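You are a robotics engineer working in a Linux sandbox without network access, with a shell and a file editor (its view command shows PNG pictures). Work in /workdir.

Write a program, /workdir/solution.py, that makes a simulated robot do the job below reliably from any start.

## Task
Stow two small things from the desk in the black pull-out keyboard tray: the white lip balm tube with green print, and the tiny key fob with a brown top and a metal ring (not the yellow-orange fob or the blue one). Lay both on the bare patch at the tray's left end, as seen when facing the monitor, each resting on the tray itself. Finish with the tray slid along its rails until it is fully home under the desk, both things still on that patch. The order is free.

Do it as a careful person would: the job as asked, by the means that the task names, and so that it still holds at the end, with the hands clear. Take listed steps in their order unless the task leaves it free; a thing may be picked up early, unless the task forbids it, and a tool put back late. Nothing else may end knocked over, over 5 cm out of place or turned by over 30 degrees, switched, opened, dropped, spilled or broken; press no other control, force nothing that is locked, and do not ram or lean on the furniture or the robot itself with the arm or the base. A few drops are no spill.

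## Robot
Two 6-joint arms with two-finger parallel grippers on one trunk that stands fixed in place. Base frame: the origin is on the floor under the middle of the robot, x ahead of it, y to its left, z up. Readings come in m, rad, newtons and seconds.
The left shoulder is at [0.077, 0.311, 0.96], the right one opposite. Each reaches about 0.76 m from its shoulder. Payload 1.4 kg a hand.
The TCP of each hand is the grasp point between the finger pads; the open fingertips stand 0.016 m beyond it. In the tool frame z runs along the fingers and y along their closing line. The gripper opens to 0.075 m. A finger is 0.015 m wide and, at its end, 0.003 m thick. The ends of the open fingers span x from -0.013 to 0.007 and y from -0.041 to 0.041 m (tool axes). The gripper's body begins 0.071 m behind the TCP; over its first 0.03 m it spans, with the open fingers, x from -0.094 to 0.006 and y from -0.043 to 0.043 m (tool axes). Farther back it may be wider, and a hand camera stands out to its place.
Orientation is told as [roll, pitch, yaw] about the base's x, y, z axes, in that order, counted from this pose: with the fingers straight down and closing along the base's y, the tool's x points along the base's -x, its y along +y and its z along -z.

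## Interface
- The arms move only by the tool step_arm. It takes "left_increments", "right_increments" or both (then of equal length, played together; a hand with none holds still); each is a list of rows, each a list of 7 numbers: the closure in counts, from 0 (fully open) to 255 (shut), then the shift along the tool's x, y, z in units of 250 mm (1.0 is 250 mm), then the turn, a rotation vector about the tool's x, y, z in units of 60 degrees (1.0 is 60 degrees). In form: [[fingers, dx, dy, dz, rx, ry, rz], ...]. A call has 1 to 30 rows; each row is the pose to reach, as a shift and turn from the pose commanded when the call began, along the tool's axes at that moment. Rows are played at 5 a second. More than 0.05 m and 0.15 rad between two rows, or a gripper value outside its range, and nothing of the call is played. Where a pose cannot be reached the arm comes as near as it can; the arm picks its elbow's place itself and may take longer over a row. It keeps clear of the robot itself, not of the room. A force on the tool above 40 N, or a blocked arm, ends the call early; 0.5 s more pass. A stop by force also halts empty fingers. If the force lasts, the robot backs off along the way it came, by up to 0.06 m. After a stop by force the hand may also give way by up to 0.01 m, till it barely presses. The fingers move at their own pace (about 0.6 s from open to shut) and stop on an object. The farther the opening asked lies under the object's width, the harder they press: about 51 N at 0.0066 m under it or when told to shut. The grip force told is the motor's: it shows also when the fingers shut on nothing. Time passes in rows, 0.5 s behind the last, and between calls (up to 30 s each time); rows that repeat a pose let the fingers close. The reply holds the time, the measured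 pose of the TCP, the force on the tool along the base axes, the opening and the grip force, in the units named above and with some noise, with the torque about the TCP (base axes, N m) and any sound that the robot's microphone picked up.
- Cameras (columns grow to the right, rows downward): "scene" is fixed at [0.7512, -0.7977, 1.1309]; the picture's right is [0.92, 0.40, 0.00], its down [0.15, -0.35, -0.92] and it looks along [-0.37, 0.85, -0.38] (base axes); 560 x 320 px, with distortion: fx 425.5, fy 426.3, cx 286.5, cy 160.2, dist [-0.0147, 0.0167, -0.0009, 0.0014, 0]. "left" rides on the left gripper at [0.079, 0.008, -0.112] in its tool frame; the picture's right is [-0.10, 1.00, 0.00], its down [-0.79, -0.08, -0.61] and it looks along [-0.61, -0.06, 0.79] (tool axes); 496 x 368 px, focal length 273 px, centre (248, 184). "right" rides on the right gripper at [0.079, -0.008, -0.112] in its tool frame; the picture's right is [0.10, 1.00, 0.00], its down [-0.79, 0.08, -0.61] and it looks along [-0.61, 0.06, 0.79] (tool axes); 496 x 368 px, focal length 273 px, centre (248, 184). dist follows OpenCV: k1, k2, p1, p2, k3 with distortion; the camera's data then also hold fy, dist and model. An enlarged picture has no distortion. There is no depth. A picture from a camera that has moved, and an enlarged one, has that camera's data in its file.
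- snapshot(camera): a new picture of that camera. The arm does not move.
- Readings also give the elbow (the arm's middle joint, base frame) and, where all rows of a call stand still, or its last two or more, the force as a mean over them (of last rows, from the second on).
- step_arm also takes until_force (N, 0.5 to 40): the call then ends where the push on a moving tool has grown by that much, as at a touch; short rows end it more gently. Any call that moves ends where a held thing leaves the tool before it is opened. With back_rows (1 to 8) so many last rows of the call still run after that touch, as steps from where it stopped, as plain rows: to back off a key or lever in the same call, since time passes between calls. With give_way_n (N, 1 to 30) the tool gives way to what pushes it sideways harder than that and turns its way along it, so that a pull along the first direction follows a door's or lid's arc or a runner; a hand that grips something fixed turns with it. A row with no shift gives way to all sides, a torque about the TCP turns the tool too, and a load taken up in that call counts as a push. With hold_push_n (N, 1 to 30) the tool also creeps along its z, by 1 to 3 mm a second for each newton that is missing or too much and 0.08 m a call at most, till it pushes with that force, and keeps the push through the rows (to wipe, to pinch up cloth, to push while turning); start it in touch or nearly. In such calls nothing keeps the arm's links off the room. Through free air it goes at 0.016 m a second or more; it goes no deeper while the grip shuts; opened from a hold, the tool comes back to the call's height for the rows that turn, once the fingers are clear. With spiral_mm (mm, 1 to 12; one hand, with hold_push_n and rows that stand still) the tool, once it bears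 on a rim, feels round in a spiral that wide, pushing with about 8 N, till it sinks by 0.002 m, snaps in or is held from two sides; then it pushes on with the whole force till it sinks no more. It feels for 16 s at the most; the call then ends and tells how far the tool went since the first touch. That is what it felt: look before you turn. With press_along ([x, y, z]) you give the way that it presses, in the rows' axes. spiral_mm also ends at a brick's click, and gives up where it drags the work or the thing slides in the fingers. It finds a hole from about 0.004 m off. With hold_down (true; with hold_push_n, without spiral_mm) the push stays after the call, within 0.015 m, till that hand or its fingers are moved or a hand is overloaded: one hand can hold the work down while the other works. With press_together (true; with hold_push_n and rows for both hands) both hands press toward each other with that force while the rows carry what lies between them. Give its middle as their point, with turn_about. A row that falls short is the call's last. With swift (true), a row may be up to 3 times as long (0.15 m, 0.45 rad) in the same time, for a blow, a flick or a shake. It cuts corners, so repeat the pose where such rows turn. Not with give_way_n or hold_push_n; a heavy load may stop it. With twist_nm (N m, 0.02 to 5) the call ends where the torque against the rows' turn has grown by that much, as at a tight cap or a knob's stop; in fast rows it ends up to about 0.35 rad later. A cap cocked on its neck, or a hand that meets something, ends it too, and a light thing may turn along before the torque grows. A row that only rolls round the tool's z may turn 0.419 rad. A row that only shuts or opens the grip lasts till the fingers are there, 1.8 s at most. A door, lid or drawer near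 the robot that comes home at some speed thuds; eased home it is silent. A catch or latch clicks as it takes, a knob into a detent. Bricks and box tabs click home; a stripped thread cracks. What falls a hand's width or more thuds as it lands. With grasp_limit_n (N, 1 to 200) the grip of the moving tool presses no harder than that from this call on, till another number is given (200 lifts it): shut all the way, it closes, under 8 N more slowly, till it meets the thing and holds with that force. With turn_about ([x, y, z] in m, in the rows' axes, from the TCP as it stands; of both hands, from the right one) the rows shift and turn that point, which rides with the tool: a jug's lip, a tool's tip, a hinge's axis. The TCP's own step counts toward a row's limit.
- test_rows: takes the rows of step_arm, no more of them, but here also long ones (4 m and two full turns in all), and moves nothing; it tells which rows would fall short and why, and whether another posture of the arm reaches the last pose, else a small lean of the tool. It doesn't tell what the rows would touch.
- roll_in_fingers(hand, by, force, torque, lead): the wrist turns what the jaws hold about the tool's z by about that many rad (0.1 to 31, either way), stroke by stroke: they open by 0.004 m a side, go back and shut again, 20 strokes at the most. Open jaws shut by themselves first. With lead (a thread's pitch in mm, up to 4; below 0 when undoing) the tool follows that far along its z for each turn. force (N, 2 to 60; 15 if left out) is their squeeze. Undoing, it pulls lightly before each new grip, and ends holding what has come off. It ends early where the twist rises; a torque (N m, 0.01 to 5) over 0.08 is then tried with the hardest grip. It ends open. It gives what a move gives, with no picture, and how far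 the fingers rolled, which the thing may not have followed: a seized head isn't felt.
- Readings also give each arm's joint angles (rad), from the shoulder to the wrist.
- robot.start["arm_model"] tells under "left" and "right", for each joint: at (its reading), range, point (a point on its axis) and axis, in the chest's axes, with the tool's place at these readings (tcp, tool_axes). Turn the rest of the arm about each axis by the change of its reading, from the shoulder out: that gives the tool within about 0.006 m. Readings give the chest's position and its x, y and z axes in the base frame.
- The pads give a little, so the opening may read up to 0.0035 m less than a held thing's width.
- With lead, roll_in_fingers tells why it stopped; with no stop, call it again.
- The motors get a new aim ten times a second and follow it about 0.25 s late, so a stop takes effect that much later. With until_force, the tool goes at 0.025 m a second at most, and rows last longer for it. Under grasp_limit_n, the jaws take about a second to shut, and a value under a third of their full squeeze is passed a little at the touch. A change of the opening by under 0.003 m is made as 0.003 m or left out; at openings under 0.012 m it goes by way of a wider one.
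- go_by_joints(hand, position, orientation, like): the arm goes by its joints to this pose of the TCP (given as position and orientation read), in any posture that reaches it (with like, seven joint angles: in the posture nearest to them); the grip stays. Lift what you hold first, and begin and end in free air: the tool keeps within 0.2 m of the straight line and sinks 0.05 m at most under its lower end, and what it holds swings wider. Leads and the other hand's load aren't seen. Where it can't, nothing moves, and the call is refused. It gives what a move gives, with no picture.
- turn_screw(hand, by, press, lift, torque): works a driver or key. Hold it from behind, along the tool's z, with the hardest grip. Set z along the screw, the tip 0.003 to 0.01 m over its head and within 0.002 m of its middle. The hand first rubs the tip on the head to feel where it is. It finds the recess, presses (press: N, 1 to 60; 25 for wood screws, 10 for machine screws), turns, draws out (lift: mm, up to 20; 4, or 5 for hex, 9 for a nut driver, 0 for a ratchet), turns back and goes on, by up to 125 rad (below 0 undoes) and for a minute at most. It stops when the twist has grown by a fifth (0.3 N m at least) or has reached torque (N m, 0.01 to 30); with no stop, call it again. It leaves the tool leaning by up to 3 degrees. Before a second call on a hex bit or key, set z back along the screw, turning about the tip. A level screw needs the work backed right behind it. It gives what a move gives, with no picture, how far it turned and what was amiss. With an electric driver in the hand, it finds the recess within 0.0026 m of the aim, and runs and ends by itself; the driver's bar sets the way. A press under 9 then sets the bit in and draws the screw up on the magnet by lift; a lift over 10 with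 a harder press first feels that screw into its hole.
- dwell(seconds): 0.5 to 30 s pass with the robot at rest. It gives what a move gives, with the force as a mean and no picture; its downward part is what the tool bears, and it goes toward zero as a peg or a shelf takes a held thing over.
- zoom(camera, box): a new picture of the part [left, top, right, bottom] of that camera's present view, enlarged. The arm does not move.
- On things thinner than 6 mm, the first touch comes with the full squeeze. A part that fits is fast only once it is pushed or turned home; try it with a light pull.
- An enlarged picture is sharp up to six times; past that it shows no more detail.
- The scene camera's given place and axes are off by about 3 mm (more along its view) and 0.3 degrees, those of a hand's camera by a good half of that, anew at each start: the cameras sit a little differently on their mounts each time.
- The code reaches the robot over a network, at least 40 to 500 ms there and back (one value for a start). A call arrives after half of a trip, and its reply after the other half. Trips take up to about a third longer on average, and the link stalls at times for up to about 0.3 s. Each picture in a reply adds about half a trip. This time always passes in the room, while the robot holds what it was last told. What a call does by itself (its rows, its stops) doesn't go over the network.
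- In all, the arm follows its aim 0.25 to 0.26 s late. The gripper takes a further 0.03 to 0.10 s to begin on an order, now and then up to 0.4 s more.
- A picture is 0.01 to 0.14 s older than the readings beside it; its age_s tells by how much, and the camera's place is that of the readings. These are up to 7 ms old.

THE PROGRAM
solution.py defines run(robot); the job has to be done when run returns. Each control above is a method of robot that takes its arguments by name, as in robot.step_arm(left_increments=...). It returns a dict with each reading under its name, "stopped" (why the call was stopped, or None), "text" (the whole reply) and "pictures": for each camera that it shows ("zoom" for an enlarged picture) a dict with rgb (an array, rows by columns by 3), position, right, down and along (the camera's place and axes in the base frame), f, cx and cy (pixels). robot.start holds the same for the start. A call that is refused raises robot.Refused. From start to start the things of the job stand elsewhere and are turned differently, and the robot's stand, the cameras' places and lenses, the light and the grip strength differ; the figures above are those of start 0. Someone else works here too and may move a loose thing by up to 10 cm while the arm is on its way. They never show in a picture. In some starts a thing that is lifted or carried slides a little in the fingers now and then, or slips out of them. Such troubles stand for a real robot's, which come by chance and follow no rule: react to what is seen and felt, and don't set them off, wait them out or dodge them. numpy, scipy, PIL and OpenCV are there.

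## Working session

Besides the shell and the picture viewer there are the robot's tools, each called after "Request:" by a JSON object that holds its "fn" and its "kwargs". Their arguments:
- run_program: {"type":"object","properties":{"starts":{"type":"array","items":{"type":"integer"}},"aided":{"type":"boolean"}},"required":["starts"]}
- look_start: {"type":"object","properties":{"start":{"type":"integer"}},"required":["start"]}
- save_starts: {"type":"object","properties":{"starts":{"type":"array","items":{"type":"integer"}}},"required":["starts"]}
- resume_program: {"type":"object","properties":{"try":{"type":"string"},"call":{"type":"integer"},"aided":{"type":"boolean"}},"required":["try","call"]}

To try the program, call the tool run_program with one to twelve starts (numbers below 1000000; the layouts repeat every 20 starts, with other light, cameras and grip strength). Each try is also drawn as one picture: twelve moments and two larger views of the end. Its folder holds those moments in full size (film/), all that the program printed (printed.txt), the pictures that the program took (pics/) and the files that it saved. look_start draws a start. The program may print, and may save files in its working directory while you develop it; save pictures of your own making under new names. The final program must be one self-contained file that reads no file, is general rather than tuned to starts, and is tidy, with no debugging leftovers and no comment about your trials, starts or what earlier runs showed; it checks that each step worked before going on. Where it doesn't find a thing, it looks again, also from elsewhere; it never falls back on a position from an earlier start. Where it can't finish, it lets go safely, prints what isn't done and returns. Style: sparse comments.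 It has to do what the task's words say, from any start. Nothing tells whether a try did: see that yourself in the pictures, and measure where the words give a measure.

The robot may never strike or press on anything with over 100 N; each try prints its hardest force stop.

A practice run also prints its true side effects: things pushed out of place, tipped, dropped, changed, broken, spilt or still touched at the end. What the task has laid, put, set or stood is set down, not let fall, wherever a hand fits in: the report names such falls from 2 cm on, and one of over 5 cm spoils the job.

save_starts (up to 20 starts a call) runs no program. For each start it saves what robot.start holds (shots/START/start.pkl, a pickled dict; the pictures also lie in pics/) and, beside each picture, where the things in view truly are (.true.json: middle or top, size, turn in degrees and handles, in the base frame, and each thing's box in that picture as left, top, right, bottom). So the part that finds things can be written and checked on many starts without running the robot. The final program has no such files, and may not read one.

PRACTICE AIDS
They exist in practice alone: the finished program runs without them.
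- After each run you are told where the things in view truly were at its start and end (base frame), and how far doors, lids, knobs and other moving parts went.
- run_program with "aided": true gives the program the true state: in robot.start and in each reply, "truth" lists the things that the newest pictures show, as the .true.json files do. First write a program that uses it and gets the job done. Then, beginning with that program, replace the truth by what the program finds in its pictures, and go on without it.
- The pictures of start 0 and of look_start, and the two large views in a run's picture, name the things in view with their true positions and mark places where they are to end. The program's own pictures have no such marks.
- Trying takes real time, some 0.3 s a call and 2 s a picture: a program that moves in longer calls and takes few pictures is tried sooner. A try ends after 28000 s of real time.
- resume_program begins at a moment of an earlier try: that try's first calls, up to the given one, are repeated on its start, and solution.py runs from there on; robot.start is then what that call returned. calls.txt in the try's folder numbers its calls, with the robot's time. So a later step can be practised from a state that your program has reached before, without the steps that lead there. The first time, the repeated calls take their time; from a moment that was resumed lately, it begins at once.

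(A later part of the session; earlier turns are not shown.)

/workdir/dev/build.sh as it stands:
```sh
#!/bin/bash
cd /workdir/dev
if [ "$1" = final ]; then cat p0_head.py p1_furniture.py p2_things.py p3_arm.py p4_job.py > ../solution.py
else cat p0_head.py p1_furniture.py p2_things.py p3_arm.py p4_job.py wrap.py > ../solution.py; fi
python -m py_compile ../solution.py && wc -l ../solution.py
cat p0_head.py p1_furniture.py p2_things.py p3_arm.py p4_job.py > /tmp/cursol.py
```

View /workdir/runs/045_start5005/film.png

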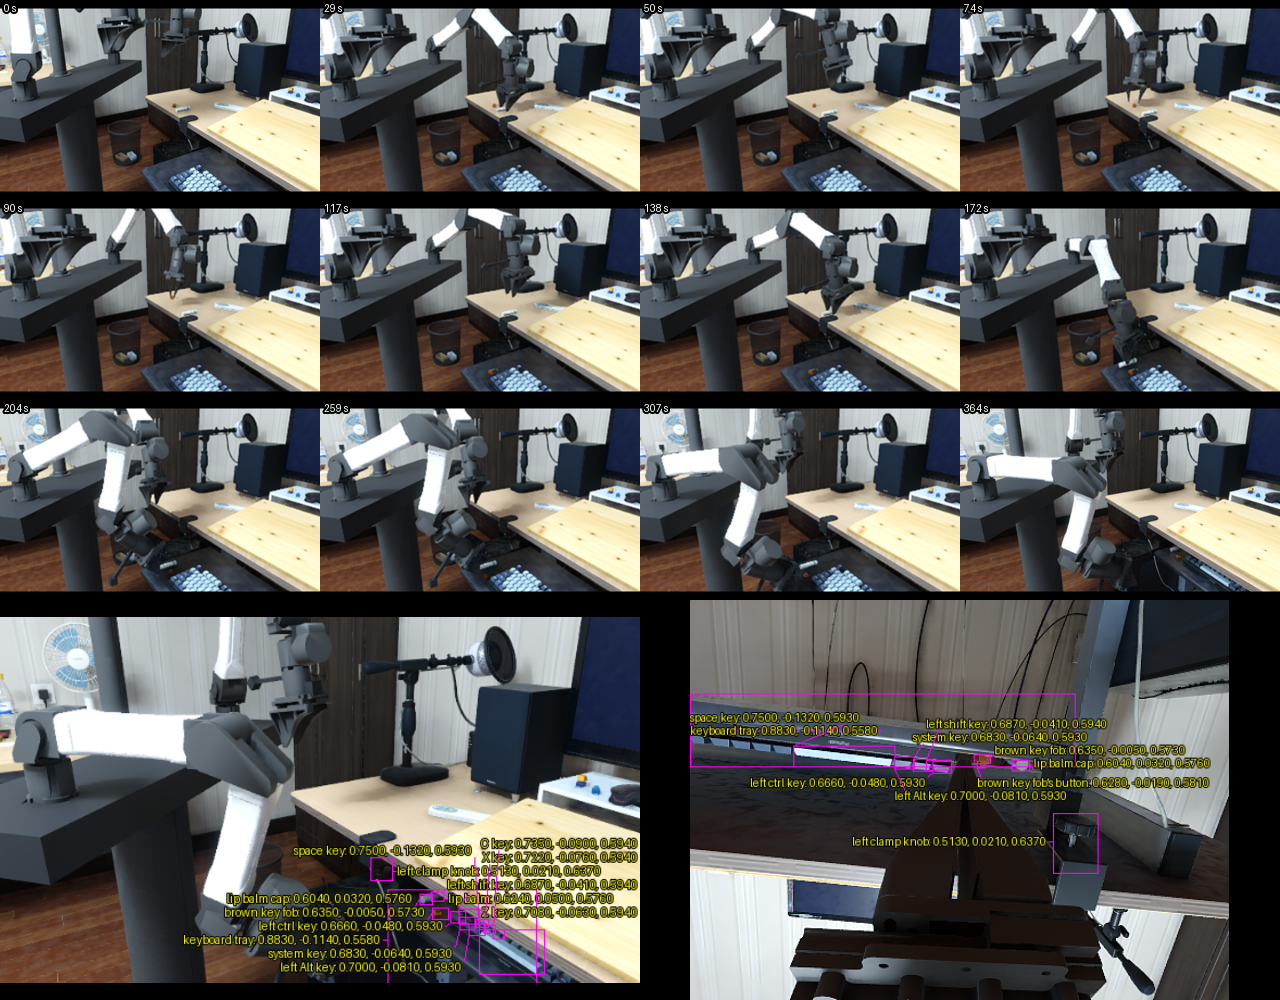

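```bash
cd /workdir; for s in 5001 5003 5005 5007 5008; do echo "== $s"; tail -n 14 runs/045_start$s/calls.txt | cut -c1-220; done; sed -n 1060,1193p solution.py
```

```text
== 5001
181 312.4 s step_arm
182 314.5 s step_arm
183 316.6 s step_arm
184 318.9 s step_arm
185 321.0 s step_arm
186 323.1 s step_arm
187 325.2 s step_arm
188 327.4 s step_arm
189 329.5 s step_arm
190 331.6 s step_arm
191 333.7 s step_arm
192 336.0 s step_arm
193 338.1 s step_arm
194 340.6 s step_arm
== 5003
195 279.5 s step_arm
196 281.3 s step_arm
197 283.1 s step_arm
198 285.1 s step_arm
199 286.9 s step_arm
200 288.7 s step_arm
201 290.5 s step_arm
202 292.3 s step_arm
203 294.1 s step_arm
204 295.9 s step_arm
205 297.7 s step_arm
206 299.4 s step_arm
207 301.2 s step_arm
208 303.2 s step_arm
== 5005
236 338.9 s step_arm
237 340.8 s step_arm
238 342.6 s step_arm
239 344.5 s step_arm
240 346.4 s step_arm
241 348.2 s step_arm
242 350.1 s step_arm
243 351.9 s step_arm
244 353.8 s step_arm
245 355.7 s step_arm
246 357.8 s step_arm
247 359.6 s step_arm
248 361.5 s step_arm
249 363.7 s step_arm
== 5007
154 223.2 s step_arm
155 225.1 s step_arm
156 227.0 s step_arm
157 228.9 s step_arm
158 230.8 s step_arm
159 232.8 s step_arm
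160 234.7 s step_arm
161 236.6 s step_arm
162 238.5 s step_arm
163 240.4 s step_arm
164 242.3 s step_arm
165 244.4 s step_arm
166 246.3 s step_arm
167 248.6 s step_arm
== 5008
149 239.7 s step_arm
150 241.6 s step_arm
151 243.5 s step_arm
152 245.4 s step_arm
153 247.3 s step_arm
154 249.3 s step_arm
155 251.2 s step_arm
156 253.3 s step_arm
157 255.2 s step_arm
158 257.2 s step_arm
159 259.1 s step_arm
160 260.6 s step_arm
161 262.5 s step_arm
162 264.9 s step_arm
            raise Trouble(f"too many tries at the {thing.name}")
        held = self.pick(thing)
        place = held and self.plan_place(thing, *held)
        level = place and self.carry(place) and self.left.touch_down(TRAY_TOP - 0.012, held[1])
        if level and self.grips():
            self.holding = False
            self.let_go()
            self.seen[thing] = Sighting(*place[0][:2], bearing(place[1] @ held[0]), level, lie=self.seen[thing].lie)
            self.tray_level = level
            self.laid.append(thing)
            self.check(thing)
        else:
            thing.upset = True
            self.forget(thing)
            if held:
                self.lost[thing] = self.left.pose[0]
            self.let_go()
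            self.search(thing)
        self.failures[thing] += thing in self.unstowed()

    # ------------------------------------------------------------ the tray

    def plan_push(self):
        """The pose of the shut fingers for each y and z on the way; they level out to pass under the desk."""
        def pose(x, first, last, y, z):
            share = np.interp(y - TRAY_FRONT, [-0.05, 0.0, 0.16, TRAY_TRAVEL - 0.02], [-0.2, 0.0, 0.58, 1.0])
            return np.stack(np.broadcast_arrays(x, y, z), -1), tool(90, first + share * (last - first))

        options = combinations(np.arange(0.02, 0.21, 0.02), np.arange(40, 65, 4), np.arange(69, 88, 3))
        fixed = np.vstack([DESK, CLUTTER])
        for spare in (0.02, 0.0, -0.015):
            ys = np.linspace(BEFORE_EDGE, TRAY_FRONT + TRAY_TRAVEL + spare, 8)
            rooms = [self.right.clearance(*pose(*options, y, TRAY_TOP), stretch=True, room=fixed) for y in ys]
            rooms = np.minimum(rooms, 0.028)
            best = np.argmax(rooms.min(0) + rooms.mean(0) - 0.02 * np.abs(options[0] - 0.08) + 1e-4 * options[1])
            if rooms[:, best].min() > 0.008:
                return lambda y, z: pose(*(values[best] for values in options), y, z)
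        raise Trouble("the tray is out of reach")

    def feel_tray(self):
        """The height at which to push the tray's thin front edge, felt from above beside the keyboard."""
        arm = self.right
        for _ in range(3):
            spot = arm.near((0.025, TRAY_FRONT + 0.02, TRAY_TOP + 0.045), tool(90, 45))
            if not (spot and arm.travel(drawn(spot, 0.06), BEFORE_TRAY) and arm.move(spot) and arm.settle(spot, 0.003)):
                raise Trouble("the right hand didn't get to the tray")
            level = arm.touch_down(TRAY_TOP - 0.03)
            arm.lift(0.02 if level else 0.08)
            if level:
                return level - 0.005
            arm.frame = arm.frame.shifted(0.0, 0.025)  # the fingers went down in front of it
        raise Trouble("the tray's edge wasn't felt")

    def watch_tray(self, marks, y):
        """The things ride on the tray: they show if it follows the fingers, and so where these should end."""
        moves = [now.y - mark.y for now, mark in zip(self.side_view(), marks) if now and mark]
        slid = min(moves, key=lambda move: abs(y - move - TRAY_FRONT + 0.01), default=None)
        self.tray_follows = slid > 0.008 if moves else -self.right.force[1] > 7
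        if moves and self.tray_follows:
            self.home, self.doubt = y - slid + TRAY_TRAVEL + 0.001, 0.016
        return self.tray_follows

    def push(self, pose, height, marks):
        """Push on till the tray stands at its stop. False if the fingers miss or lose its edge, or it sticks."""
        arm, step, still, touching = self.right, 0.006, 0, False
        for _ in range(100):
            aimed, before = arm.aim[0], arm.pose[0]
            # The soft arm gives way downward under the push: aim higher by a share of its lag.
            rise = np.interp(aimed[1] - before[1], [0.0, 0.025, 0.125], [0.0, 0.017, 0.045]) + height - before[2]
            goal = np.array([aimed[0], aimed[1] + step, height + rise]), pose(before[1] + step, height)[1]
            went = arm.move(goal, 1.3 * step)
            _, y, z = arm.pose[0]
            lag, force = arm.aim[0][1] - y, -arm.force[1]
            if went and abs(z - height) > 0.012 or lag > 0.11 or y > self.home + 0.05:
                return False
            if not touching and lag > 0.0075:
                touching, height = True, z - 0.003  # bearing down a little, the fingers push lengthwise, like a strut
            if not self.tray_follows and y > PAST_EDGE and not self.watch_tray(marks, y):
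                return False
            still = 0 if y - before[1] > 0.4 * step else still + 1
            under_way = not still and y > self.home - TRAY_TRAVEL + 0.012
            if under_way and force > np.median(self.drags[-7:]) - 5:
                self.drags.append(force)
            strain = np.linalg.norm(arm.force)
            at_stop = still and (force > np.median(self.drags[-7:]) + max(8.5 - 1.5 * still, 4) or strain > 30)
            short = self.home - self.doubt - y
            if not went or strain > 37 or at_stop and short < 0:
                return short < 0
            step = 0.02 if under_way and short > 0.025 else 0.006 if short > 0.008 else 0.003
        return False

    def approach_tray(self):
        """Set the right hand's shut fingers before the tray's edge. Returns their way and their height."""
        arm = self.right
        arm.set_opening(SHUT, grasp_limit_n=GRIP_FORCE)
        height = self.feel_tray()
        for _ in range(3):
            pose = self.plan_push()
            ready = pose(BEFORE_EDGE, height)
            if arm.move(drawn(ready, 0.04)) and arm.move(ready, 0.06) and arm.settle(ready):
                return pose, height
            arm.chain.low[4] += 0.08  # the wrist may stop short of its range: leave it more play
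            arm.lift(0.04)
        raise Trouble("the right hand didn't get before the tray")

    def close_tray(self, pose, height):
        arm, marks = self.right, self.side_view()
        for _ in range(8):
            closed = self.push(pose, height, marks)
            _, y, z = arm.pose[0]
            back = y - 0.045
            if y > PAST_EDGE and not self.tray_follows:  # they passed over it
                back, height = BEFORE_EDGE, height - 0.01
            elif abs(height - z) > 0.008:
                height += 0.004 * np.sign(height - z)
            ready = pose(back, height)
            arm.move(pose(back, z), 0.06)
            if closed or not (arm.move(ready, 0.06) and arm.settle(ready)):
                break
        arm.move(pose(min(back - 0.02, TRAY_FRONT + 0.07), height))
        if not closed:
            raise Trouble("the tray didn't slide all the way")


def run(robot):
    job = Job(robot)
    try:
        job.do()
        print("Done: the key fob and the lip balm lie on the patch, and the tray is home.")
    except (Trouble, robot.Refused) as trouble:
        undone = [f"the {thing.name} isn't stowed" for thing in job.unstowed()] + ["the tray isn't home"]
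        print(f"Not done ({trouble}): {', '.join(undone)}.")
        if job.holding:
            job.let_go()
```

```bash
cd /workdir; ls runs/045_start5008 runs/045_start5008/film; head -5 runs/045_start5008/calls.txt; grep -v -E "step_arm$|snapshot$|zoom$" runs/045_start5008/calls.txt | head; cat dev/wrap.py | head -170
```

```text
runs/045_start5008:
calls.txt
film
film.png
pics
printed.txt
solution.py

runs/045_start5008/film:
00_0s.png
01_21s.png
02_37s.png
03_56s.png
04_72s.png
05_90s.png
06_118s.png
07_142s.png
08_170s.png
09_201s.png
10_238s.png
11_265s.png
1 4.5 s step_arm
2 9.5 s step_arm
3 9.7 s snapshot
4 11.4 s step_arm
5 15.5 s step_arm


# ---- development logging
import pickle, time, traceback
np.set_printoptions(precision=4, suppress=True, linewidth=200)
_LOG = []
_VIEWS = []
_S = {}
def _truth(name):
    t = _S.get("truth") or []
    if isinstance(t, dict): t = t.get("things", [])
    f = _S["job"].left.frame
    out = None
    for x in t:
        if x["name"] == name and "centre" in x:
            out = [f.point(x["centre"]), x.get("yaw"), x.get("tilt"), x.get("now")]
    return out
def _t():
    fb, f, b, c = (_truth(n) for n in ("brown key fob's button", "brown key fob", "lip balm", "lip balm cap"))
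    s = ""
    if f: s += f" |fob {fb[0] if fb else f[0]} yaw {(f[1]-45+180)%360-180:.0f} tilt {f[2]}" + (f" btn {fb[3]}" if fb and abs(fb[3])>0.0005 else "")
    if b and c: s += f" |balm {b[0]*0.74+c[0]*0.26} yaw {np.degrees(np.arctan2(*(b[0]-c[0])[1::-1])):.0f} tilt {b[2]}"
    return s
def _ang(rot):
    h, p, r = Rotation.from_matrix(rot @ FINGERS_DOWN).as_euler("ZYX", degrees=True)
    return f"({h:.0f},{-p:.0f},{-r:.0f})"
def _fmt(v):
    if isinstance(v, Sighting): return f"S({v.x:.4f} {v.y:.4f} {np.degrees(wrap(v.angle)):.0f} lv{v.level:.4f} sc{v.score:.2f} L{Fob.LIES.index(v.lie)})"
    if isinstance(v, tuple) and len(v) == 2 and getattr(v[1], "shape", 0) == (3, 3): return f"{v[0]}{_ang(v[1])}"
    if isinstance(v, Thing): return v.name
    if isinstance(v, View): return "view"
    if isinstance(v, np.ndarray) and v.ndim > 1: return "arr"
    return str(v)[:80]
_DROPS = False
_FAULT = None
_REPICK = False
_TUMBLE = 0
def _drop_now(s, name, kw):
    job = _S["job"]
    if not _DROPS: return None
    if "plan" not in _S:
        rng = np.random.default_rng(int(abs(s.start["left_position"][0]) * 1e4))
        _S["plan"] = [(int(rng.integers(2, 6)), rng.uniform(0.3, 1.0)) for _ in range(2)]; _S["k"] = 0; _S["done"] = set()
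    if not job.holding: _S["k"] = 0; return None
    _S["k"] += 1
    which = len(job.laid)
    if which < 2 and which not in _S["done"] and _S["k"] + 1 == _S["plan"][which][0] and "left_increments" in kw:
        _S["done"].add(which); return _S["plan"][which][1]
class _Proxy:
    def __init__(s, robot):
        s.r, s.start, s.Refused, s.n = robot, robot.start, robot.Refused, 0
        _S["truth"] = robot.start.get("truth"); _LOG.append(("start", {}, robot.start, None))
    def __getattr__(s, name):
        def call(**kw):
            drop = _drop_now(s, name, kw)
            if drop:
                rows = [list(x) for x in kw["left_increments"]]
                rows = rows[:max(1, int(len(rows) * drop))]
                rows = rows[:28] + [[165] + rows[:28][-1][1:]] * 2
                s.r.step_arm(left_increments=rows)
                r = dict(s.r.step_arm(left_increments=[[255, 0, 0, 0, 0, 0, 0]] * 2)); r["stopped"] = "dev drop"
                print("   !! dev drop at", _S["job"].left.frame.point(r["left_position"]))
            else:
                r = getattr(s.r, name)(**kw)
            s.n += 1; _S["n"] = s.n
            if r.get("truth"): _S["truth"] = r["truth"]
            _S["clock"] = r.get("clock", _S.get("clock"))
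            f = _S["job"].left.frame
            _LOG.append((name, kw, r, (f.origin, f.axes)))
            extra = [l for l in r["text"].split("\n") if l.startswith(("heard", "stopped")) or "short" in l or "reach" in l]
            if extra: print("   !!", s.n, extra)
            return r
        return call
def _spy(cls, name, state=False, truth=False):
    f = getattr(cls, name)
    def g(self, *a, **k):
        t = time.process_time(); r = f(self, *a, **k); t = time.process_time() - t
        arm = self if isinstance(self, Arm) else None
        st = f" @{_fmt(arm.pose)} d{np.round((arm.aim[0]-arm.pose[0])*1000)} F{np.round(arm.force)} w{arm.width}" if state else ""
        print(f"[{_S.get('n',0)} t{_S.get('clock',0)}] {name}({', '.join(_fmt(x) for x in a[:2] if not isinstance(x, np.ndarray) or x.size<4)}) -> {_fmt(r)}{st}{_t() if truth else ''}" + (f" cpu{t:.1f}" if t > 1 else ""))
        return r
    setattr(cls, name, g)
for _n in ("travel", "settle", "touch_down", "set_opening"): _spy(Arm, _n, True, _n in ("touch_down", "set_opening"))
for _n in ("spot", "check", "straddle", "let_go", "undisturbed"): _spy(Job, _n, truth=True)
for _n in ("plan_place", "carry", "locate_tray", "hover", "feel_tray", "watch_tray", "push", "search", "pick", "withdraw_right"): _spy(Job, _n)
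_find_tray = find_tray
def find_tray(view):
    r = _find_tray(view)
    print("find_tray", r, match(view, greyness(view.rgb), CORNER_PATTERN, TRAY_TOP, (TRAY_LEFT, TRAY_FRONT), np.radians(np.arange(-8, 9)), 0.06, 0.001))
    return r
_find = Thing.find
def _f(self, view, level, area, known=None):
    r = _find(self, view, level, area, known)
    if r and self.name == 'key fob': _VIEWS.append((view, level, area, r.xy, Fob.LIES.index(r.lie), area[1] - area[0] < 0.13, _S.get('truth'), _S['job'].left.frame.origin, _S['job'].left.frame.axes, _S['n']))
    if level == TRAY_TOP: print("   aside", self.name, _fmt(r))
    return r
Thing.find = _f
_init = Job.__init__
def _i(self, robot): _S["job"] = self; _init(self, robot)
Job.__init__ = _i
_move = Arm.move
def _m(self, *a, **k):
    r = _move(self, *a, **k)
    if self.side == "right" and self.pose[0][2] < 0.62:
        t = _truth("keyboard tray")
        print(f"  push [{_S['n']}] @{_fmt(self.pose)} d{np.round((self.aim[0]-self.pose[0])*1000)} F{np.round(self.force)} tray {t[3] if t else None}")
    return r
Arm.move = _m
_check = Job.check
def _c(self, thing):
    _check(self, thing)
    if _REPICK and thing.name == "lip balm" and not _S.get("re"):
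        _S["re"] = True; self.laid.remove(thing)
Job.check = _c
_carry = Job.carry
def _ca(self, place):
    arm = self.left
    if _TUMBLE and len(self.laid) == 1 and _S.get("tumbles", 0) < _TUMBLE:
        _S["tumbles"] = _S.get("tumbles", 0) + 1
        rng = _S.setdefault("rng", np.random.default_rng(int(abs(self.robot.start["left_position"][0]) * 1e4) + 1))
        arm.lift(0.05)
        pose = arm.near((-0.22, 0.17, 0.765), tool(rng.uniform(0, 90), rng.uniform(-12, 55), rng.uniform(-35, 35)))
        arm.travel(pose); arm.set_opening(PARTED, rows=2); arm.set_opening(PARTED, rows=4)
        self.failures[self.things[1]] = -1
        print("   !! tumbled", _t().split("|balm")[0])
        return False
    return _carry(self, place)
Job.carry = _ca
_feel = Job.feel_tray
def _fe(self):
    if _FAULT == "near" and not _S.get("f"): _S["f"] = 1; self.right.frame = self.right.frame.shifted(0, -0.045)
    if _FAULT == "far" and not _S.get("f"): _S["f"] = 1; self.right.frame = self.right.frame.shifted(0, 0.025)
    return _feel(self) + (0.022 if _FAULT == "high" else 0)
Job.feel_tray = _fe
_run = run
_FAULTS = {}
_FLAT = False
_plan_push = Job.plan_push
def _pp(self):
    pose = _plan_push(self)
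    print("plan_push", _fmt(pose(BEFORE_EDGE, 0.56)), _fmt(pose(0.12, 0.56)))
    if _FLAT and not _S.get("flat"):
        _S["flat"] = 1
        return lambda y, z: (np.array([0.04, y, z]), tool(90, 53))
    return pose
Job.plan_push = _pp
_find_desk = find_desk
def find_desk(p):
    return None if _FAULT == "blind" and p["rgb"].shape[1] == 560 else _find_desk(p)
def run(robot):
    global _FAULT
    _FAULT = _FAULTS.get(round(robot.start['left_position'][0]*1e4)+100000*round(robot.start['right_position'][0]*1e3)); print("fault", _FAULT)
    try:
        import contextlib, io
        buf = io.StringIO()
        try:
            with contextlib.redirect_stdout(buf):
                _run(_Proxy(robot))
        finally:
            open("trace.txt", "w").write(buf.getvalue())
            print("\n".join([l.split(" |")[0][:110] for l in buf.getvalue().split("\n") if l.startswith(("   !!", "Done", "Not done")) or "-> False" in l or ("-> None" in l and not any(k in l for k in ("let_go", "locate_", "check(", "spot(", "withdraw")))][-8:])[-700:])
        for x in (robot.start.get("truth") or []):
            if "top" in x and x["name"] == "keyboard tray": print("true origin in final frame", _S["job"].left.frame.point(x["top"]))
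    except Exception:
        traceback.print_exc(); print(traceback.format_exc())
    finally:
        pickle.dump(_LOG, open("log.pkl", "wb"))
        pickle.dump([({k: (x.astype(np.uint8) if k == "rgb" else x) for k, x in v[0].__dict__.items()}, *v[1:]) for v in _VIEWS], open("views.pkl", "wb"))
```

```bash
cd /workdir; sed -n 545,760p solution.py
```

```text
        return np.array(self.read("force")) @ self.frame.axes

    @property
    def width(self):
        return self.read("gripper_width")

    def clearance(self, positions, rotations, tips=False, stretch=False, room=None):
        """Distance of arm and hand from the room for each pose, or of the joints from their limits; -1 out of reach."""
        tcp, rot = self.to_base(positions, rotations)
        joints, play, reached = self.chain.solve(tcp, rot)
        hand = np.vstack([HAND, FINGERTIPS]) if tips else HAND
        forearm = [joints[:, 3] + share * (joints[:, 4] - joints[:, 3]) for share in np.linspace(0, 1, 6)]
        balls = np.concatenate([tcp[:, None] + hand[:, :3] @ rot.transpose(0, 2, 1),
                                np.stack(forearm + [joints[:, 5]], 1)], 1)
        radii = np.append(hand[:, 3], np.full(7, 0.042))
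        room = self.room if room is None else room
        distance = (np.minimum(box_distance(self.frame.point(balls), room), box_distance(balls, TRUNK)) - radii).min(1)
        if stretch:
            distance = np.minimum(distance, 0.13 * play)
        return np.where(reached, distance, -1.0)

    def choose(self, positions, rotations, cost, retreats=()):
        """The cheapest pose that is clear, also when drawn (up, back) from there. Lack of room adds to the cost."""
        def total(batch, room):
            return np.where(room > 0.006, cost[batch] + np.interp(room, [0.0, 0.018, 0.03], [66, 12, 0]), np.inf)

        positions = np.broadcast_to(positions, (len(cost), 3))
        order = np.argsort(cost)
        best, pose = np.inf, None
        for first in range(0, len(order), 400):
            batch = order[first:first + 400]
            if cost[batch[0]] >= best:
                break
            room = self.clearance(positions[batch], rotations[batch], stretch=True)
            for retreat in retreats:
                free = total(batch, room) < best
                if free.any():
                    away = drawn((positions[batch[free]], rotations[batch[free]]), *retreat)
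                    room[free] = np.minimum(room[free], self.clearance(*away, tips=True))
            totals = total(batch, room)
            if totals.min() < best:
                best, index = totals.min(), batch[totals.argmin()]
                pose = positions[index], rotations[index]
        return pose

    def near(self, position, rot):
        """A clear pose at this position, turned as little as may be from these axes."""
        leans = np.arange(-28, 29, 4)
        twists = np.radians(np.column_stack(combinations(leans, leans, np.arange(-40, 41, 10))))
        return self.choose(np.array(position), turn(twists) @ rot, np.linalg.norm(twists * [50, 50, 20], axis=1))

    def play(self, positions, rotations, openings=None, **options):
        """Command these poses, five a second. False if the robot stopped early or fell short."""
        tcp, rot = self.to_base(positions, rotations)
        openings = np.full(len(tcp), self.opening) if openings is None else openings
        for first in range(0, len(tcp), 30):
            part = slice(first, first + 30)
            (origin, axes), (position, actual) = self.command, self.measured()
            lag, twist = origin - position, axes @ actual.T
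            rows = np.column_stack([255 * (1 - openings[part] / OPEN), (tcp[part] - origin) @ axes / 0.25,
                                    rotvec(axes.T @ rot[part]) / (np.pi / 3)])
            self.reply = self.robot.step_arm(**{f"{self.side}_increments": rows.tolist()}, **options)
            if self.reply["stopped"] or "out of reach" in self.reply["text"]:
                position, actual = self.measured()
                self.command = (position, actual) if self.reply["stopped"] else (position + lag, twist @ actual)
                return False
            self.command = tcp[part][-1], rot[part][-1]
        return True

    def move(self, goal, speed=0.12):
        """Take the command to the goal along a straight line, easing in and out."""
        start = self.aim
        seconds = max(np.linalg.norm(goal[0] - start[0]) / speed, np.linalg.norm(rotvec(goal[1] @ start[1].T)) / 0.45)
        count = int(np.ceil(seconds * 7.5 + 0.01))
        share = np.arange(1, count + 1) / count
        return self.play(*between(start, goal, share * share * (3 - 2 * share)))

    def shift(self, offset, speed=0.08):
        position, rot = self.aim
        return self.move((position + offset, rot), speed)

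    def settle(self, goal, tolerance=0.002):
        """The joints are soft: command past the goal till the readings agree with it."""
        for step in range(6):
            (position, rot), (aimed, aimed_rot) = self.pose, self.aim
            error = goal[0] - position
            twist = goal[1] @ rot.T if step < 2 else np.eye(3)  # a wrist at its stop isn't forced
            if np.abs(error).max() < tolerance and np.linalg.norm(rotvec(twist)) < 0.03:
                break
            if np.linalg.norm(aimed - position) > 0.03 or not self.move((aimed + error, twist @ aimed_rot), 0.06):
                return False
        return True

    def route(self, goal, area):
        """Waypoints of a clear way to the goal: straight, or by one or two poses in the area."""
        start = self.aim
        ends = self.clearance(np.array([start[0], goal[0]]), np.array([start[1], goal[1]]), tips=True)
        if ends[1] < 0.004:
            return None
        wanted = 0.03 if ends[0] < -0.5 else min(0.03, ends.min() - 0.003)

        def room(a, b):
            pairs = [between(p, q, np.linspace(0.07, 0.93, 13)) for p, q in zip(a, b)]
            return self.clearance(*map(np.concatenate, zip(*pairs)), tips=True).reshape(len(pairs), -1).min(1)

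        def length(a, b):
            return np.linalg.norm(a[0] - b[0]) + 0.1 * np.linalg.norm(rotvec(a[1] @ b[1].T))

        direct = room([start], [goal])[0]
        if direct >= wanted:
            return [goal]
        random = np.random.default_rng(0)
        places = random.uniform(area[0::2], area[1::2], (1500, 3))
        outward = places - self.frame.point(self.chain.points[0])
        headings = np.degrees(np.arctan2(outward[:, 1], outward[:, 0])) + random.uniform(-100, 100, len(places))
        rotations = tool(headings, random.uniform(-5, 50, len(places)), random.uniform(-20, 20, len(places)))
        free = np.flatnonzero(self.clearance(places, rotations, tips=True) >= wanted)
        vias = [(places[i], rotations[i]) for i in free]
        vias = sorted(vias, key=lambda via: length(start, via) + length(via, goal))[:200]
        ways = [(direct, [goal])]
        if vias:
            out, home = room([start] * len(vias), vias), room(vias, [goal] * len(vias))
            ways += [(min(a, b), [via, goal]) for a, b, via in zip(out, home, vias)]
            if max(way[0] for way in ways) < wanted:
                roomiest = [np.argsort(-np.minimum(side, wanted), kind="stable")[:12] for side in (out, home)]
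                first, second = combinations(*roomiest)
                link = room([vias[i] for i in first], [vias[i] for i in second])
                ways += [(min(out[i], c, home[j]), [vias[i], vias[j], goal]) for i, j, c in zip(first, second, link)]
        best, way = max(ways, key=lambda way: min(way[0], wanted))
        return way if best >= min(wanted, 0.008) else None

    def travel(self, goal, area=(-0.6, 0.1, -0.3, 0.3, 0.76, 1.12), speed=0.15):
        """Go by a clear way. Where the arm gets in its own way, swing out from the shoulder and try again."""
        for _ in range(3):
            way = self.route(goal, area)
            if way is None:
                return False
            if all(self.move(pose, speed) for pose in way):
                return True
            position, rot = self.aim
            outward = (position - self.frame.point(self.chain.points[0])) * [1, 1, 0]
            wider = not self.reply["stopped"] and self.near(position + 0.05 * outward / np.linalg.norm(outward), rot)
            if not (wider and self.move(wider)):
                return False
        return False

    def set_opening(self, opening, rows=2, **options):
        """A tilted hand rises as it opens, so that its lower finger keeps its height."""
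        position, rot = self.aim
        openings = np.append(np.linspace(min(self.width, OPEN), opening, rows)[1:], opening)
        rises = np.maximum(openings - self.width, 0) * abs(rot[2, 1]) * 0.7
        self.opening = opening
        return self.play(position + np.outer(rises, UP), np.tile(rot, (rows, 1, 1)), openings, **options)

    def lift(self, height):
        position, rot = self.aim
        return self.move((np.append(position[:2], self.pose[0][2] + height + 0.008), rot), 0.08)

    def touch_down(self, lowest, load=()):
        """Go down in small steps till the tool stops following. Returns the height felt by tips or load, or None."""
        heights, pushes = [self.pose[0][2]], [self.force[2]]
        while heights[-1] > lowest and len(heights) < 40:
            if not self.shift(-0.003 * UP):
                return None
            heights.append(self.pose[0][2])
            pushes.append(self.force[2])
            stalled = len(heights) > 3 and heights[-4] - heights[-1] < 0.0025
            if stalled and pushes[-1] > 3.5 and self.aim[0][2] < heights[-1] - 0.009:
                self.shift((heights[-1] + 0.001 - self.aim[0][2]) * UP)
                position, rot = self.pose
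                tips = [(x, y * self.width / 2, 0.006) for x in (-0.004, 0.007) for y in (-1, 1)]
                return position[2] + (np.array([*tips, *load]) @ rot[2]).min()
        return None

    def look(self, at=None):
        """A picture from the hand's camera; enlarged round a point if one is given."""
        if at is None:
            return View(self.robot.snapshot(camera=self.side)["pictures"][self.side], self.frame)
        position, rot = self.pose
        return self.enlarge(self.camera.pixels((at - position) @ rot))

    def enlarge(self, pixel):
        size = self.camera.size
        corner = np.clip(pixel - size / 4, 0, size / 2)
        box = [int(value) for value in (*corner, *(corner + size / 2))]
        return View(self.robot.zoom(camera=self.side, box=box)["pictures"]["zoom"], self.frame)

    def survey(self):
        """A wide picture and, if that is washed out, its parts: enlarged pictures have their own exposure."""
        view = self.look()
        yield view
        if (view.rgb.min(-1) > BURNT).mean() > 0.03:
            for down, across in zip(*combinations([0.25, 0.5], [0.5, 0.25, 0.75])):
                yield self.enlarge(view.size * [across, down])


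# ---------------------------------------------------------------- the job

DESK_AREA = (DESK_LEFT - 0.05, 0.07, DESK_FRONT - 0.035, 0.48)
TRAY_AREA = (TRAY_LEFT - 0.03, 0.2, TRAY_FRONT - 0.03, 0.16)
DESK_LOOKOUTS = [(-0.2, 0.04, 0.85), (-0.3, 0.1, 0.85), (-0.1, 0.13, 0.85), (-0.22, 0.2, 0.83), (-0.33, 0.02, 0.83)]
TRAY_LOOKOUTS = [(-0.03, -0.11, 0.635), (-0.04, -0.13, 0.68), (0.0, -0.06, 0.68)]
LOW_OVER_DESK = (DESK_LEFT + 0.04, -0.02, DESK_FRONT + 0.03, 0.3, DESK_TOP + 0.06, DESK_TOP + 0.09)
LOW_OVER_TRAY = (-0.03, 0.03, -0.07, 0.03, TRAY_TOP + 0.05, TRAY_TOP + 0.09)
BEFORE_TRAY = (-0.05, 0.3, -0.35, -0.05, 0.7, 1.0)
WATCH, REST = (-0.13, -0.03, 0.8), (-0.27, 0.02, 0.88)
HIGH_HOVER, LOW_HOVER = (0.04, 0.05), (0.032, 0.012)
CARRY_HEIGHT = DESK_TOP + 0.053
BEFORE_EDGE, PAST_EDGE = TRAY_FRONT - 0.05, TRAY_FRONT + 0.03
GRIP_FORCE = 20


def gaps(points, others):
    """Least distance, seen from above, from each set of points to the others."""
    return np.linalg.norm(points[..., None, :2] - others[:, :2], axis=-1).min((-1, -2))
```

```bash
cd /workdir; mkdir -p dev/bak6 && cp dev/p?_*.py dev/wrap.py dev/bak6/; dev/build.sh dev
```

```text
1361 ../solution.py
```

Request:
{"fn": "run_program", "kwargs": {"starts": [5003,5005,5007,5008], "aided": true}}

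```text
start 5003: the program ran to its end; ended at 257 s after 173 calls; force stops 1, the hardest at 40 N; side effects: none; picture: runs/046_start5003/film.png
truly, at the start (base frame, m): lip balm middle [0.467, 0.17, 0.715], turned -45.0 degrees; keyboard tray top [0.487, -0.048, 0.568], turned -45.0 degrees; brown key fob middle [0.42, 0.337, 0.712], turned -5.0 degrees; keyboard tray middle [0.714, -0.213, 0.558], slid to 0.24 (shut 0.0, open 0.24); lip balm cap middle [0.448, 0.15, 0.715], turned -45.0 degrees; brown key fob's button middle [0.433, 0.346, 0.72], slid to -0.0 (shut 0.0, open 0.004); microphone boom swivel middle [0.514, 0.512, 0.977], turned to -0.0 degrees (shut 0.0, open 60.0); left clamp knob middle [0.513, 0.091, 0.637], turned to 0.0 degrees (shut 0.0, open 90.0); microphone boom middle [0.541, 0.528, 1.003], turned to -0.0 degrees (shut 0.0, open 35.0); white remote control middle [0.659, 0.232, 0.715], turned 72.0 degrees; microphone stand middle [0.536, 0.527, 0.834], turned -45.0 degrees
truly, at the end (base frame, m): lip balm middle [0.613, 0.126, 0.576], turned -49.0 degrees; keyboard tray top [0.656, 0.122, 0.568], turned -45.0 degrees; brown key fob middle [0.643, 0.102, 0.573], turned -156.0 degrees; keyboard tray middle [0.883, -0.043, 0.558], slid to -0.0 (shut 0.0, open 0.24); left clamp knob middle [0.513, 0.091, 0.637], turned to 0.0 degrees (shut 0.0, open 90.0); lip balm cap middle [0.593, 0.107, 0.576], turned -49.0 degrees; left ctrl key middle [0.666, 0.023, 0.593], slid to -0.0 (shut 0.0, open 0.004); system key middle [0.683, 0.007, 0.593], slid to -0.0 (shut 0.0, open 0.004); brown key fob's button middle [0.637, 0.088, 0.581], slid to -0.0 (shut 0.0, open 0.004); left Alt key middle [0.7, -0.01, 0.593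], slid to -0.0 (shut 0.0, open 0.004); left shift key middle [0.687, 0.03, 0.594], slid to -0.0 (shut 0.0, open 0.004); Z key middle [0.708, 0.008, 0.594], slid to -0.0 (shut 0.0, open 0.004); caps lock key middle [0.697, 0.047, 0.595], slid to -0.0 (shut 0.0, open 0.004); X key middle [0.722, -0.005, 0.594], slid to -0.0 (shut 0.0, open 0.004); A key middle [0.715, 0.028, 0.595], slid to -0.0 (shut 0.0, open 0.004); C key middle [0.735, -0.019, 0.594], slid to -0.0 (shut 0.0, open 0.004)
truly, parts that move: keyboard tray slides from 0 (shut) to 240 (open) mm: 240 at the start, -0 to 240 on the way, -0 at the end; brown key fob's button slides from 0 (shut) to 4 (open) mm: -0 at the start, -0 to -0 on the way, -0 at the end; microphone boom swivel turns from 0 (shut) to 60 (open) degrees: -0 at the start, -0 to -0 on the way, -0 at the end; left clamp knob turns from 0 (shut) to 90 (open) degrees: 0 at the start, 0 to 0 on the way, 0 at the end; microphone boom turns from 0 (shut) to 35 (open) degrees: -0 at the start, -0 to -0 on the way, -0 at the end; left ctrl key slides from 0 (shut) to 4 (open) mm: -0 at the start, -0 to -0 on the way, -0 at the end; left shift key slides from 0 (shut) to 4 (open) mm: -0 at the start, -0 to -0 on the way, -0 at the end; caps lock key slides from 0 (shut) to 4 (open) mm: -0 at the start, -0 to -0 on the way, -0 at the end
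fault None
   !! 171 ['stopped in row 6 (right hand): the force on the tool passed its limit at 40 N (the readings are fr
Done: the key fob and the lip balm lie on the patch, and the tray is home.
true origin in final frame [ 0.0053 -0.0019  0.568 ]

start 5005: the program ran to its end; ended at 240 s after 157 calls; force stops 1, the hardest at 40 N; side effects: none; picture: runs/046_start5005/film.png
truly, at the start (base frame, m): lip balm middle [0.467, 0.099, 0.715], turned -45.0 degrees; keyboard tray top [0.487, -0.119, 0.568], turned -45.0 degrees; brown key fob middle [0.429, 0.144, 0.712], turned -171.0 degrees; keyboard tray middle [0.714, -0.284, 0.558], slid to 0.24 (shut 0.0, open 0.24); brown key fob's button middle [0.419, 0.132, 0.72], slid to -0.0 (shut 0.0, open 0.004); lip balm cap middle [0.448, 0.079, 0.715], turned -45.0 degrees; microphone boom swivel middle [0.514, 0.441, 0.977], turned to -0.0 degrees (shut 0.0, open 60.0); white remote's on button middle [0.609, 0.177, 0.723], slid to -0.0 (shut 0.0, open 0.001); microphone boom wing knob middle [0.494, 0.462, 0.979], turned to 0.0 degrees (shut 0.0, open 90.0); white remote's cooler button middle [0.623, 0.163, 0.723], slid to -0.0 (shut 0.0, open 0.001); white remote's warmer button middle [0.629, 0.18, 0.723], slid to -0.0 (shut 0.0, open 0.001); white remote's mode button middle [0.643, 0.166, 0.723], slid to -0.0 (shut 0.0, open 0.001); microphone boom middle [0.542, 0.457, 1.003], turned to -0.0 degrees (shut 0.0, open 35.0); left clamp knob middle [0.513, 0.021, 0.637], turned to 0.0 degrees (shut 0.0, open 90.0); white remote control middle [0.659, 0.161, 0.715], turned 72.0 degrees; microphone stand middle [0.536, 0.456, 0.834], turned -45.0 degrees
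truly, at the end (base frame, m): lip balm middle [0.622, 0.05, 0.576], turned -48.0 degrees; brown key fob middle [0.653, 0.021, 0.573], turned -161.0 degrees; keyboard tray middle [0.883, -0.114, 0.558], slid to -0.0 (shut 0.0, open 0.24); left clamp knob middle [0.513, 0.021, 0.637], turned to 0.0 degrees (shut 0.0, open 90.0); left ctrl key middle [0.666, -0.048, 0.593], slid to -0.0 (shut 0.0, open 0.004); system key middle [0.683, -0.064, 0.593], slid to -0.0 (shut 0.0, open 0.004); left Alt key middle [0.7, -0.081, 0.593], slid to -0.0 (shut 0.0, open 0.004); left shift key middle [0.687, -0.041, 0.594], slid to -0.0 (shut 0.0, open 0.004); lip balm cap middle [0.601, 0.032, 0.576], turned -48.0 degrees; Z key middle [0.708, -0.063, 0.594], slid to -0.0 (shut 0.0, open 0.004); brown key fob's button middle [0.645, 0.007, 0.581], slid to -0.0 (shut 0.0, open 0.004); X key middle [0.722, -0.076, 0.594], slid to -0.0 (shut 0.0, open 0.004); space key middle [0.75, -0.132, 0.593], slid to -0.0 (shut 0.0, open 0.004); C key middle [0.735, -0.09, 0.594], slid to -0.0 (shut 0.0, open 0.004); caps lock key middle [0.697, -0.024, 0.595], slid to -0.0 (shut 0.0, open 0.004); V key middle [0.748, -0.103, 0.594], slid to -0.0 (shut 0.0, open 0.004)
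truly, parts that move: keyboard tray slides from 0 (shut) to 240 (open) mm: 240 at the start, -0 to 240 on the way, -0 at the end; brown key fob's button slides from 0 (shut) to 4 (open) mm: -0 at the start, -0 to -0 on the way, -0 at the end; microphone boom swivel turns from 0 (shut) to 60 (open) degrees: -0 at the start, -0 to -0 on the way, -0 at the end; white remote's on button slides from 0 (shut) to 1 (open) mm: -0 at the start, -0 to -0 on the way, -0 at the end; microphone boom wing knob turns from 0 (shut) to 90 (open) degrees: 0 at the start, 0 to 0 on the way, 0 at the end; white remote's cooler button slides from 0 (shut) to 1 (open) mm: -0 at the start, -0 to -0 on the way, -0 at the end; white remote's warmer button slides from 0 (shut) to 1 (open) mm: -0 at the start, -0 to -0 on the way, -0 at the end; white remote's mode button slides from 0 (shut) to 1 (open) mm: -0 at the start, -0 to -0 on the way, -0 at the end
fault None
   !! 155 ['stopped in row 7 (right hand): the force on the tool passed its limit at 40 N (the readings are fr
Done: the key fob and the lip balm lie on the patch, and the tray is home.
true origin in final frame [-0.0124  0.0191  0.568 ]

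start 5007: the program ran to its end; ended at 265 s after 171 calls; force stops 0; side effects: none; picture: runs/046_start5007/film.png
truly, at the start (base frame, m): lip balm middle [0.467, 0.169, 0.715], turned -45.0 degrees; keyboard tray top [0.487, -0.048, 0.568], turned -45.0 degrees; brown key fob middle [0.5, 0.315, 0.712], turned -57.0 degrees; keyboard tray middle [0.714, -0.213, 0.558], slid to 0.24 (shut 0.0, open 0.24); lip balm cap middle [0.448, 0.15, 0.715], turned -45.0 degrees; brown key fob's button middle [0.515, 0.311, 0.72], slid to -0.0 (shut 0.0, open 0.004); left clamp knob middle [0.513, 0.091, 0.637], turned to 0.0 degrees (shut 0.0, open 90.0); white remote's cooler button middle [0.623, 0.234, 0.723], slid to -0.0 (shut 0.0, open 0.001); microphone boom swivel middle [0.514, 0.512, 0.977], turned to -0.0 degrees (shut 0.0, open 60.0); white remote control middle [0.659, 0.232, 0.715], turned 72.0 degrees; microphone boom middle [0.542, 0.527, 1.003], turned to -0.0 degrees (shut 0.0, open 35.0); left ctrl key middle [0.497, -0.146, 0.593], slid to -0.0 (shut 0.0, open 0.004); left shift key middle [0.517, -0.14, 0.594], slid to -0.0 (shut 0.0, open 0.004); system key middle [0.514, -0.163, 0.593], slid to -0.0 (shut 0.0, open 0.004); caps lock key middle [0.527, -0.123, 0.595], slid to -0.0 (shut 0.0, open 0.004); microphone stand middle [0.536, 0.527, 0.834], turned -45.0 degrees
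truly, at the end (base frame, m): lip balm middle [0.616, 0.114, 0.576], turned 134.0 degrees; brown key fob middle [0.637, 0.087, 0.573], turned -152.0 degrees; keyboard tray middle [0.883, -0.044, 0.558], slid to -0.0 (shut 0.0, open 0.24); left clamp knob middle [0.513, 0.091, 0.637], turned to 0.0 degrees (shut 0.0, open 90.0); lip balm cap middle [0.596, 0.096, 0.576], turned 134.0 degrees; left ctrl key middle [0.666, 0.023, 0.593], slid to -0.0 (shut 0.0, open 0.004); brown key fob's button middle [0.632, 0.072, 0.581], slid to -0.0 (shut 0.0, open 0.004); system key middle [0.683, 0.006, 0.593], slid to -0.0 (shut 0.0, open 0.004); left Alt key middle [0.7, -0.011, 0.593], slid to -0.0 (shut 0.0, open 0.004); left shift key middle [0.687, 0.03, 0.594], slid to -0.0 (shut 0.0, open 0.004); Z key middle [0.708, 0.008, 0.594], slid to -0.0 (shut 0.0, open 0.004); X key middle [0.722, -0.006, 0.594], slid to -0.0 (shut 0.0, open 0.004); caps lock key middle [0.697, 0.047, 0.595], slid to -0.0 (shut 0.0, open 0.004); C key middle [0.735, -0.019, 0.594], slid to -0.0 (shut 0.0, open 0.004); A key middle [0.715, 0.028, 0.595], slid to -0.0 (shut 0.0, open 0.004); space key middle [0.75, -0.061, 0.593], slid to -0.0 (shut 0.0, open 0.004)
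truly, parts that move: keyboard tray slides from 0 (shut) to 240 (open) mm: 240 at the start, -0 to 240 on the way, -0 at the end; brown key fob's button slides from 0 (shut) to 4 (open) mm: -0 at the start, -0 to -0 on the way, -0 at the end; left clamp knob turns from 0 (shut) to 90 (open) degrees: 0 at the start, 0 to 0 on the way, 0 at the end; white remote's cooler button slides from 0 (shut) to 1 (open) mm: -0 at the start, -0 to -0 on the way, -0 at the end; microphone boom swivel turns from 0 (shut) to 60 (open) degrees: -0 at the start, -0 to -0 on the way, -0 at the end; microphone boom turns from 0 (shut) to 35 (open) degrees: -0 at the start, -0 to -0 on the way, -0 at the end; left ctrl key slides from 0 (shut) to 4 (open) mm: -0 at the start, -0 to -0 on the way, -0 at the end; left shift key slides from 0 (shut) to 4 (open) mm: -0 at the start, -0 to -0 on the way, -0 at the end
fault None
   !! 168 ['heard: thud']
Done: the key fob and the lip balm lie on the patch, and the tray is home.
true origin in final frame [0.0089 0.0007 0.568 ]

start 5008: the program ran to its end; ended at 272 s after 167 calls; force stops 0; side effects: none; picture: runs/046_start5008/film.png
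truly, at the start (base frame, m): lip balm middle [0.396, 0.099, 0.715], turned -45.0 degrees; keyboard tray top [0.416, -0.119, 0.568], turned -45.0 degrees; brown key fob middle [0.331, 0.13, 0.712], turned 155.0 degrees; keyboard tray middle [0.643, -0.284, 0.558], slid to 0.24 (shut 0.0, open 0.24); brown key fob's button middle [0.316, 0.126, 0.72], slid to -0.0 (shut 0.0, open 0.004); lip balm cap middle [0.378, 0.079, 0.715], turned -45.0 degrees; white remote's on button middle [0.538, 0.177, 0.723], slid to -0.0 (shut 0.0, open 0.001); left ctrl key middle [0.426, -0.217, 0.593], slid to -0.0 (shut 0.0, open 0.004); white remote's cooler button middle [0.552, 0.163, 0.723], slid to -0.0 (shut 0.0, open 0.001); left shift key middle [0.446, -0.211, 0.594], slid to -0.0 (shut 0.0, open 0.004); system key middle [0.443, -0.234, 0.593], slid to -0.0 (shut 0.0, open 0.004); caps lock key middle [0.456, -0.194, 0.595], slid to -0.0 (shut 0.0, open 0.004); white remote's warmer button middle [0.558, 0.18, 0.723], slid to -0.0 (shut 0.0, open 0.001); Tab key middle [0.468, -0.179, 0.597], slid to -0.0 (shut 0.0, open 0.004); Z key middle [0.468, -0.233, 0.594], slid to -0.0 (shut 0.0, open 0.004); left Alt key middle [0.46, -0.251, 0.593], slid to -0.0 (shut 0.0, open 0.004)
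truly, at the end (base frame, m): lip balm middle [0.543, 0.049, 0.576], turned -51.0 degrees; keyboard tray top [0.586, 0.051, 0.568], turned -45.0 degrees; brown key fob middle [0.566, -0.001, 0.573], turned 34.0 degrees; keyboard tray middle [0.813, -0.114, 0.558], slid to 0.0 (shut 0.0, open 0.24); space key middle [0.679, -0.132, 0.593], slid to -0.0 (shut 0.0, open 0.004); left Alt key middle [0.629, -0.081, 0.593], slid to -0.0 (shut 0.0, open 0.004); system key middle [0.612, -0.064, 0.593], slid to -0.0 (shut 0.0, open 0.004); right Alt key middle [0.729, -0.183, 0.593], slid to -0.0 (shut 0.0, open 0.004); V key middle [0.678, -0.103, 0.594], slid to -0.0 (shut 0.0, open 0.004); B key middle [0.691, -0.117, 0.594], slid to -0.0 (shut 0.0, open 0.004); C key middle [0.664, -0.09, 0.594], slid to -0.0 (shut 0.0, open 0.004); left ctrl key middle [0.596, -0.048, 0.593], slid to -0.0 (shut 0.0, open 0.004); N key middle [0.704, -0.13, 0.594], slid to -0.0 (shut 0.0, open 0.004); X key middle [0.651, -0.076, 0.594], slid to -0.0 (shut 0.0, open 0.004); M key middle [0.718, -0.144, 0.594], slid to -0.0 (shut 0.0, open 0.004); Fn key middle [0.746, -0.2, 0.593], slid to -0.0 (shut 0.0, open 0.004)
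truly, parts that move: keyboard tray slides from 0 (shut) to 240 (open) mm: 240 at the start, -0 to 240 on the way, 0 at the end; brown key fob's button slides from 0 (shut) to 4 (open) mm: -0 at the start, -0 to -0 on the way, -0 at the end; white remote's on button slides from 0 (shut) to 1 (open) mm: -0 at the start, -0 to -0 on the way, -0 at the end; left ctrl key slides from 0 (shut) to 4 (open) mm: -0 at the start, -0 to -0 on the way, -0 at the end; white remote's cooler button slides from 0 (shut) to 1 (open) mm: -0 at the start, -0 to -0 on the way, -0 at the end; left shift key slides from 0 (shut) to 4 (open) mm: -0 at the start, -0 to -0 on the way, -0 at the end; system key slides from 0 (shut) to 4 (open) mm: -0 at the start, -0 to -0 on the way, -0 at the end; caps lock key slides from 0 (shut) to 4 (open) mm: -0 at the start, -0 to -0 on the way, -0 at the end
fault None
Done: the key fob and the lip balm lie on the patch, and the tray is home.
true origin in final frame [-0.008   0.0146  0.568 ]
```

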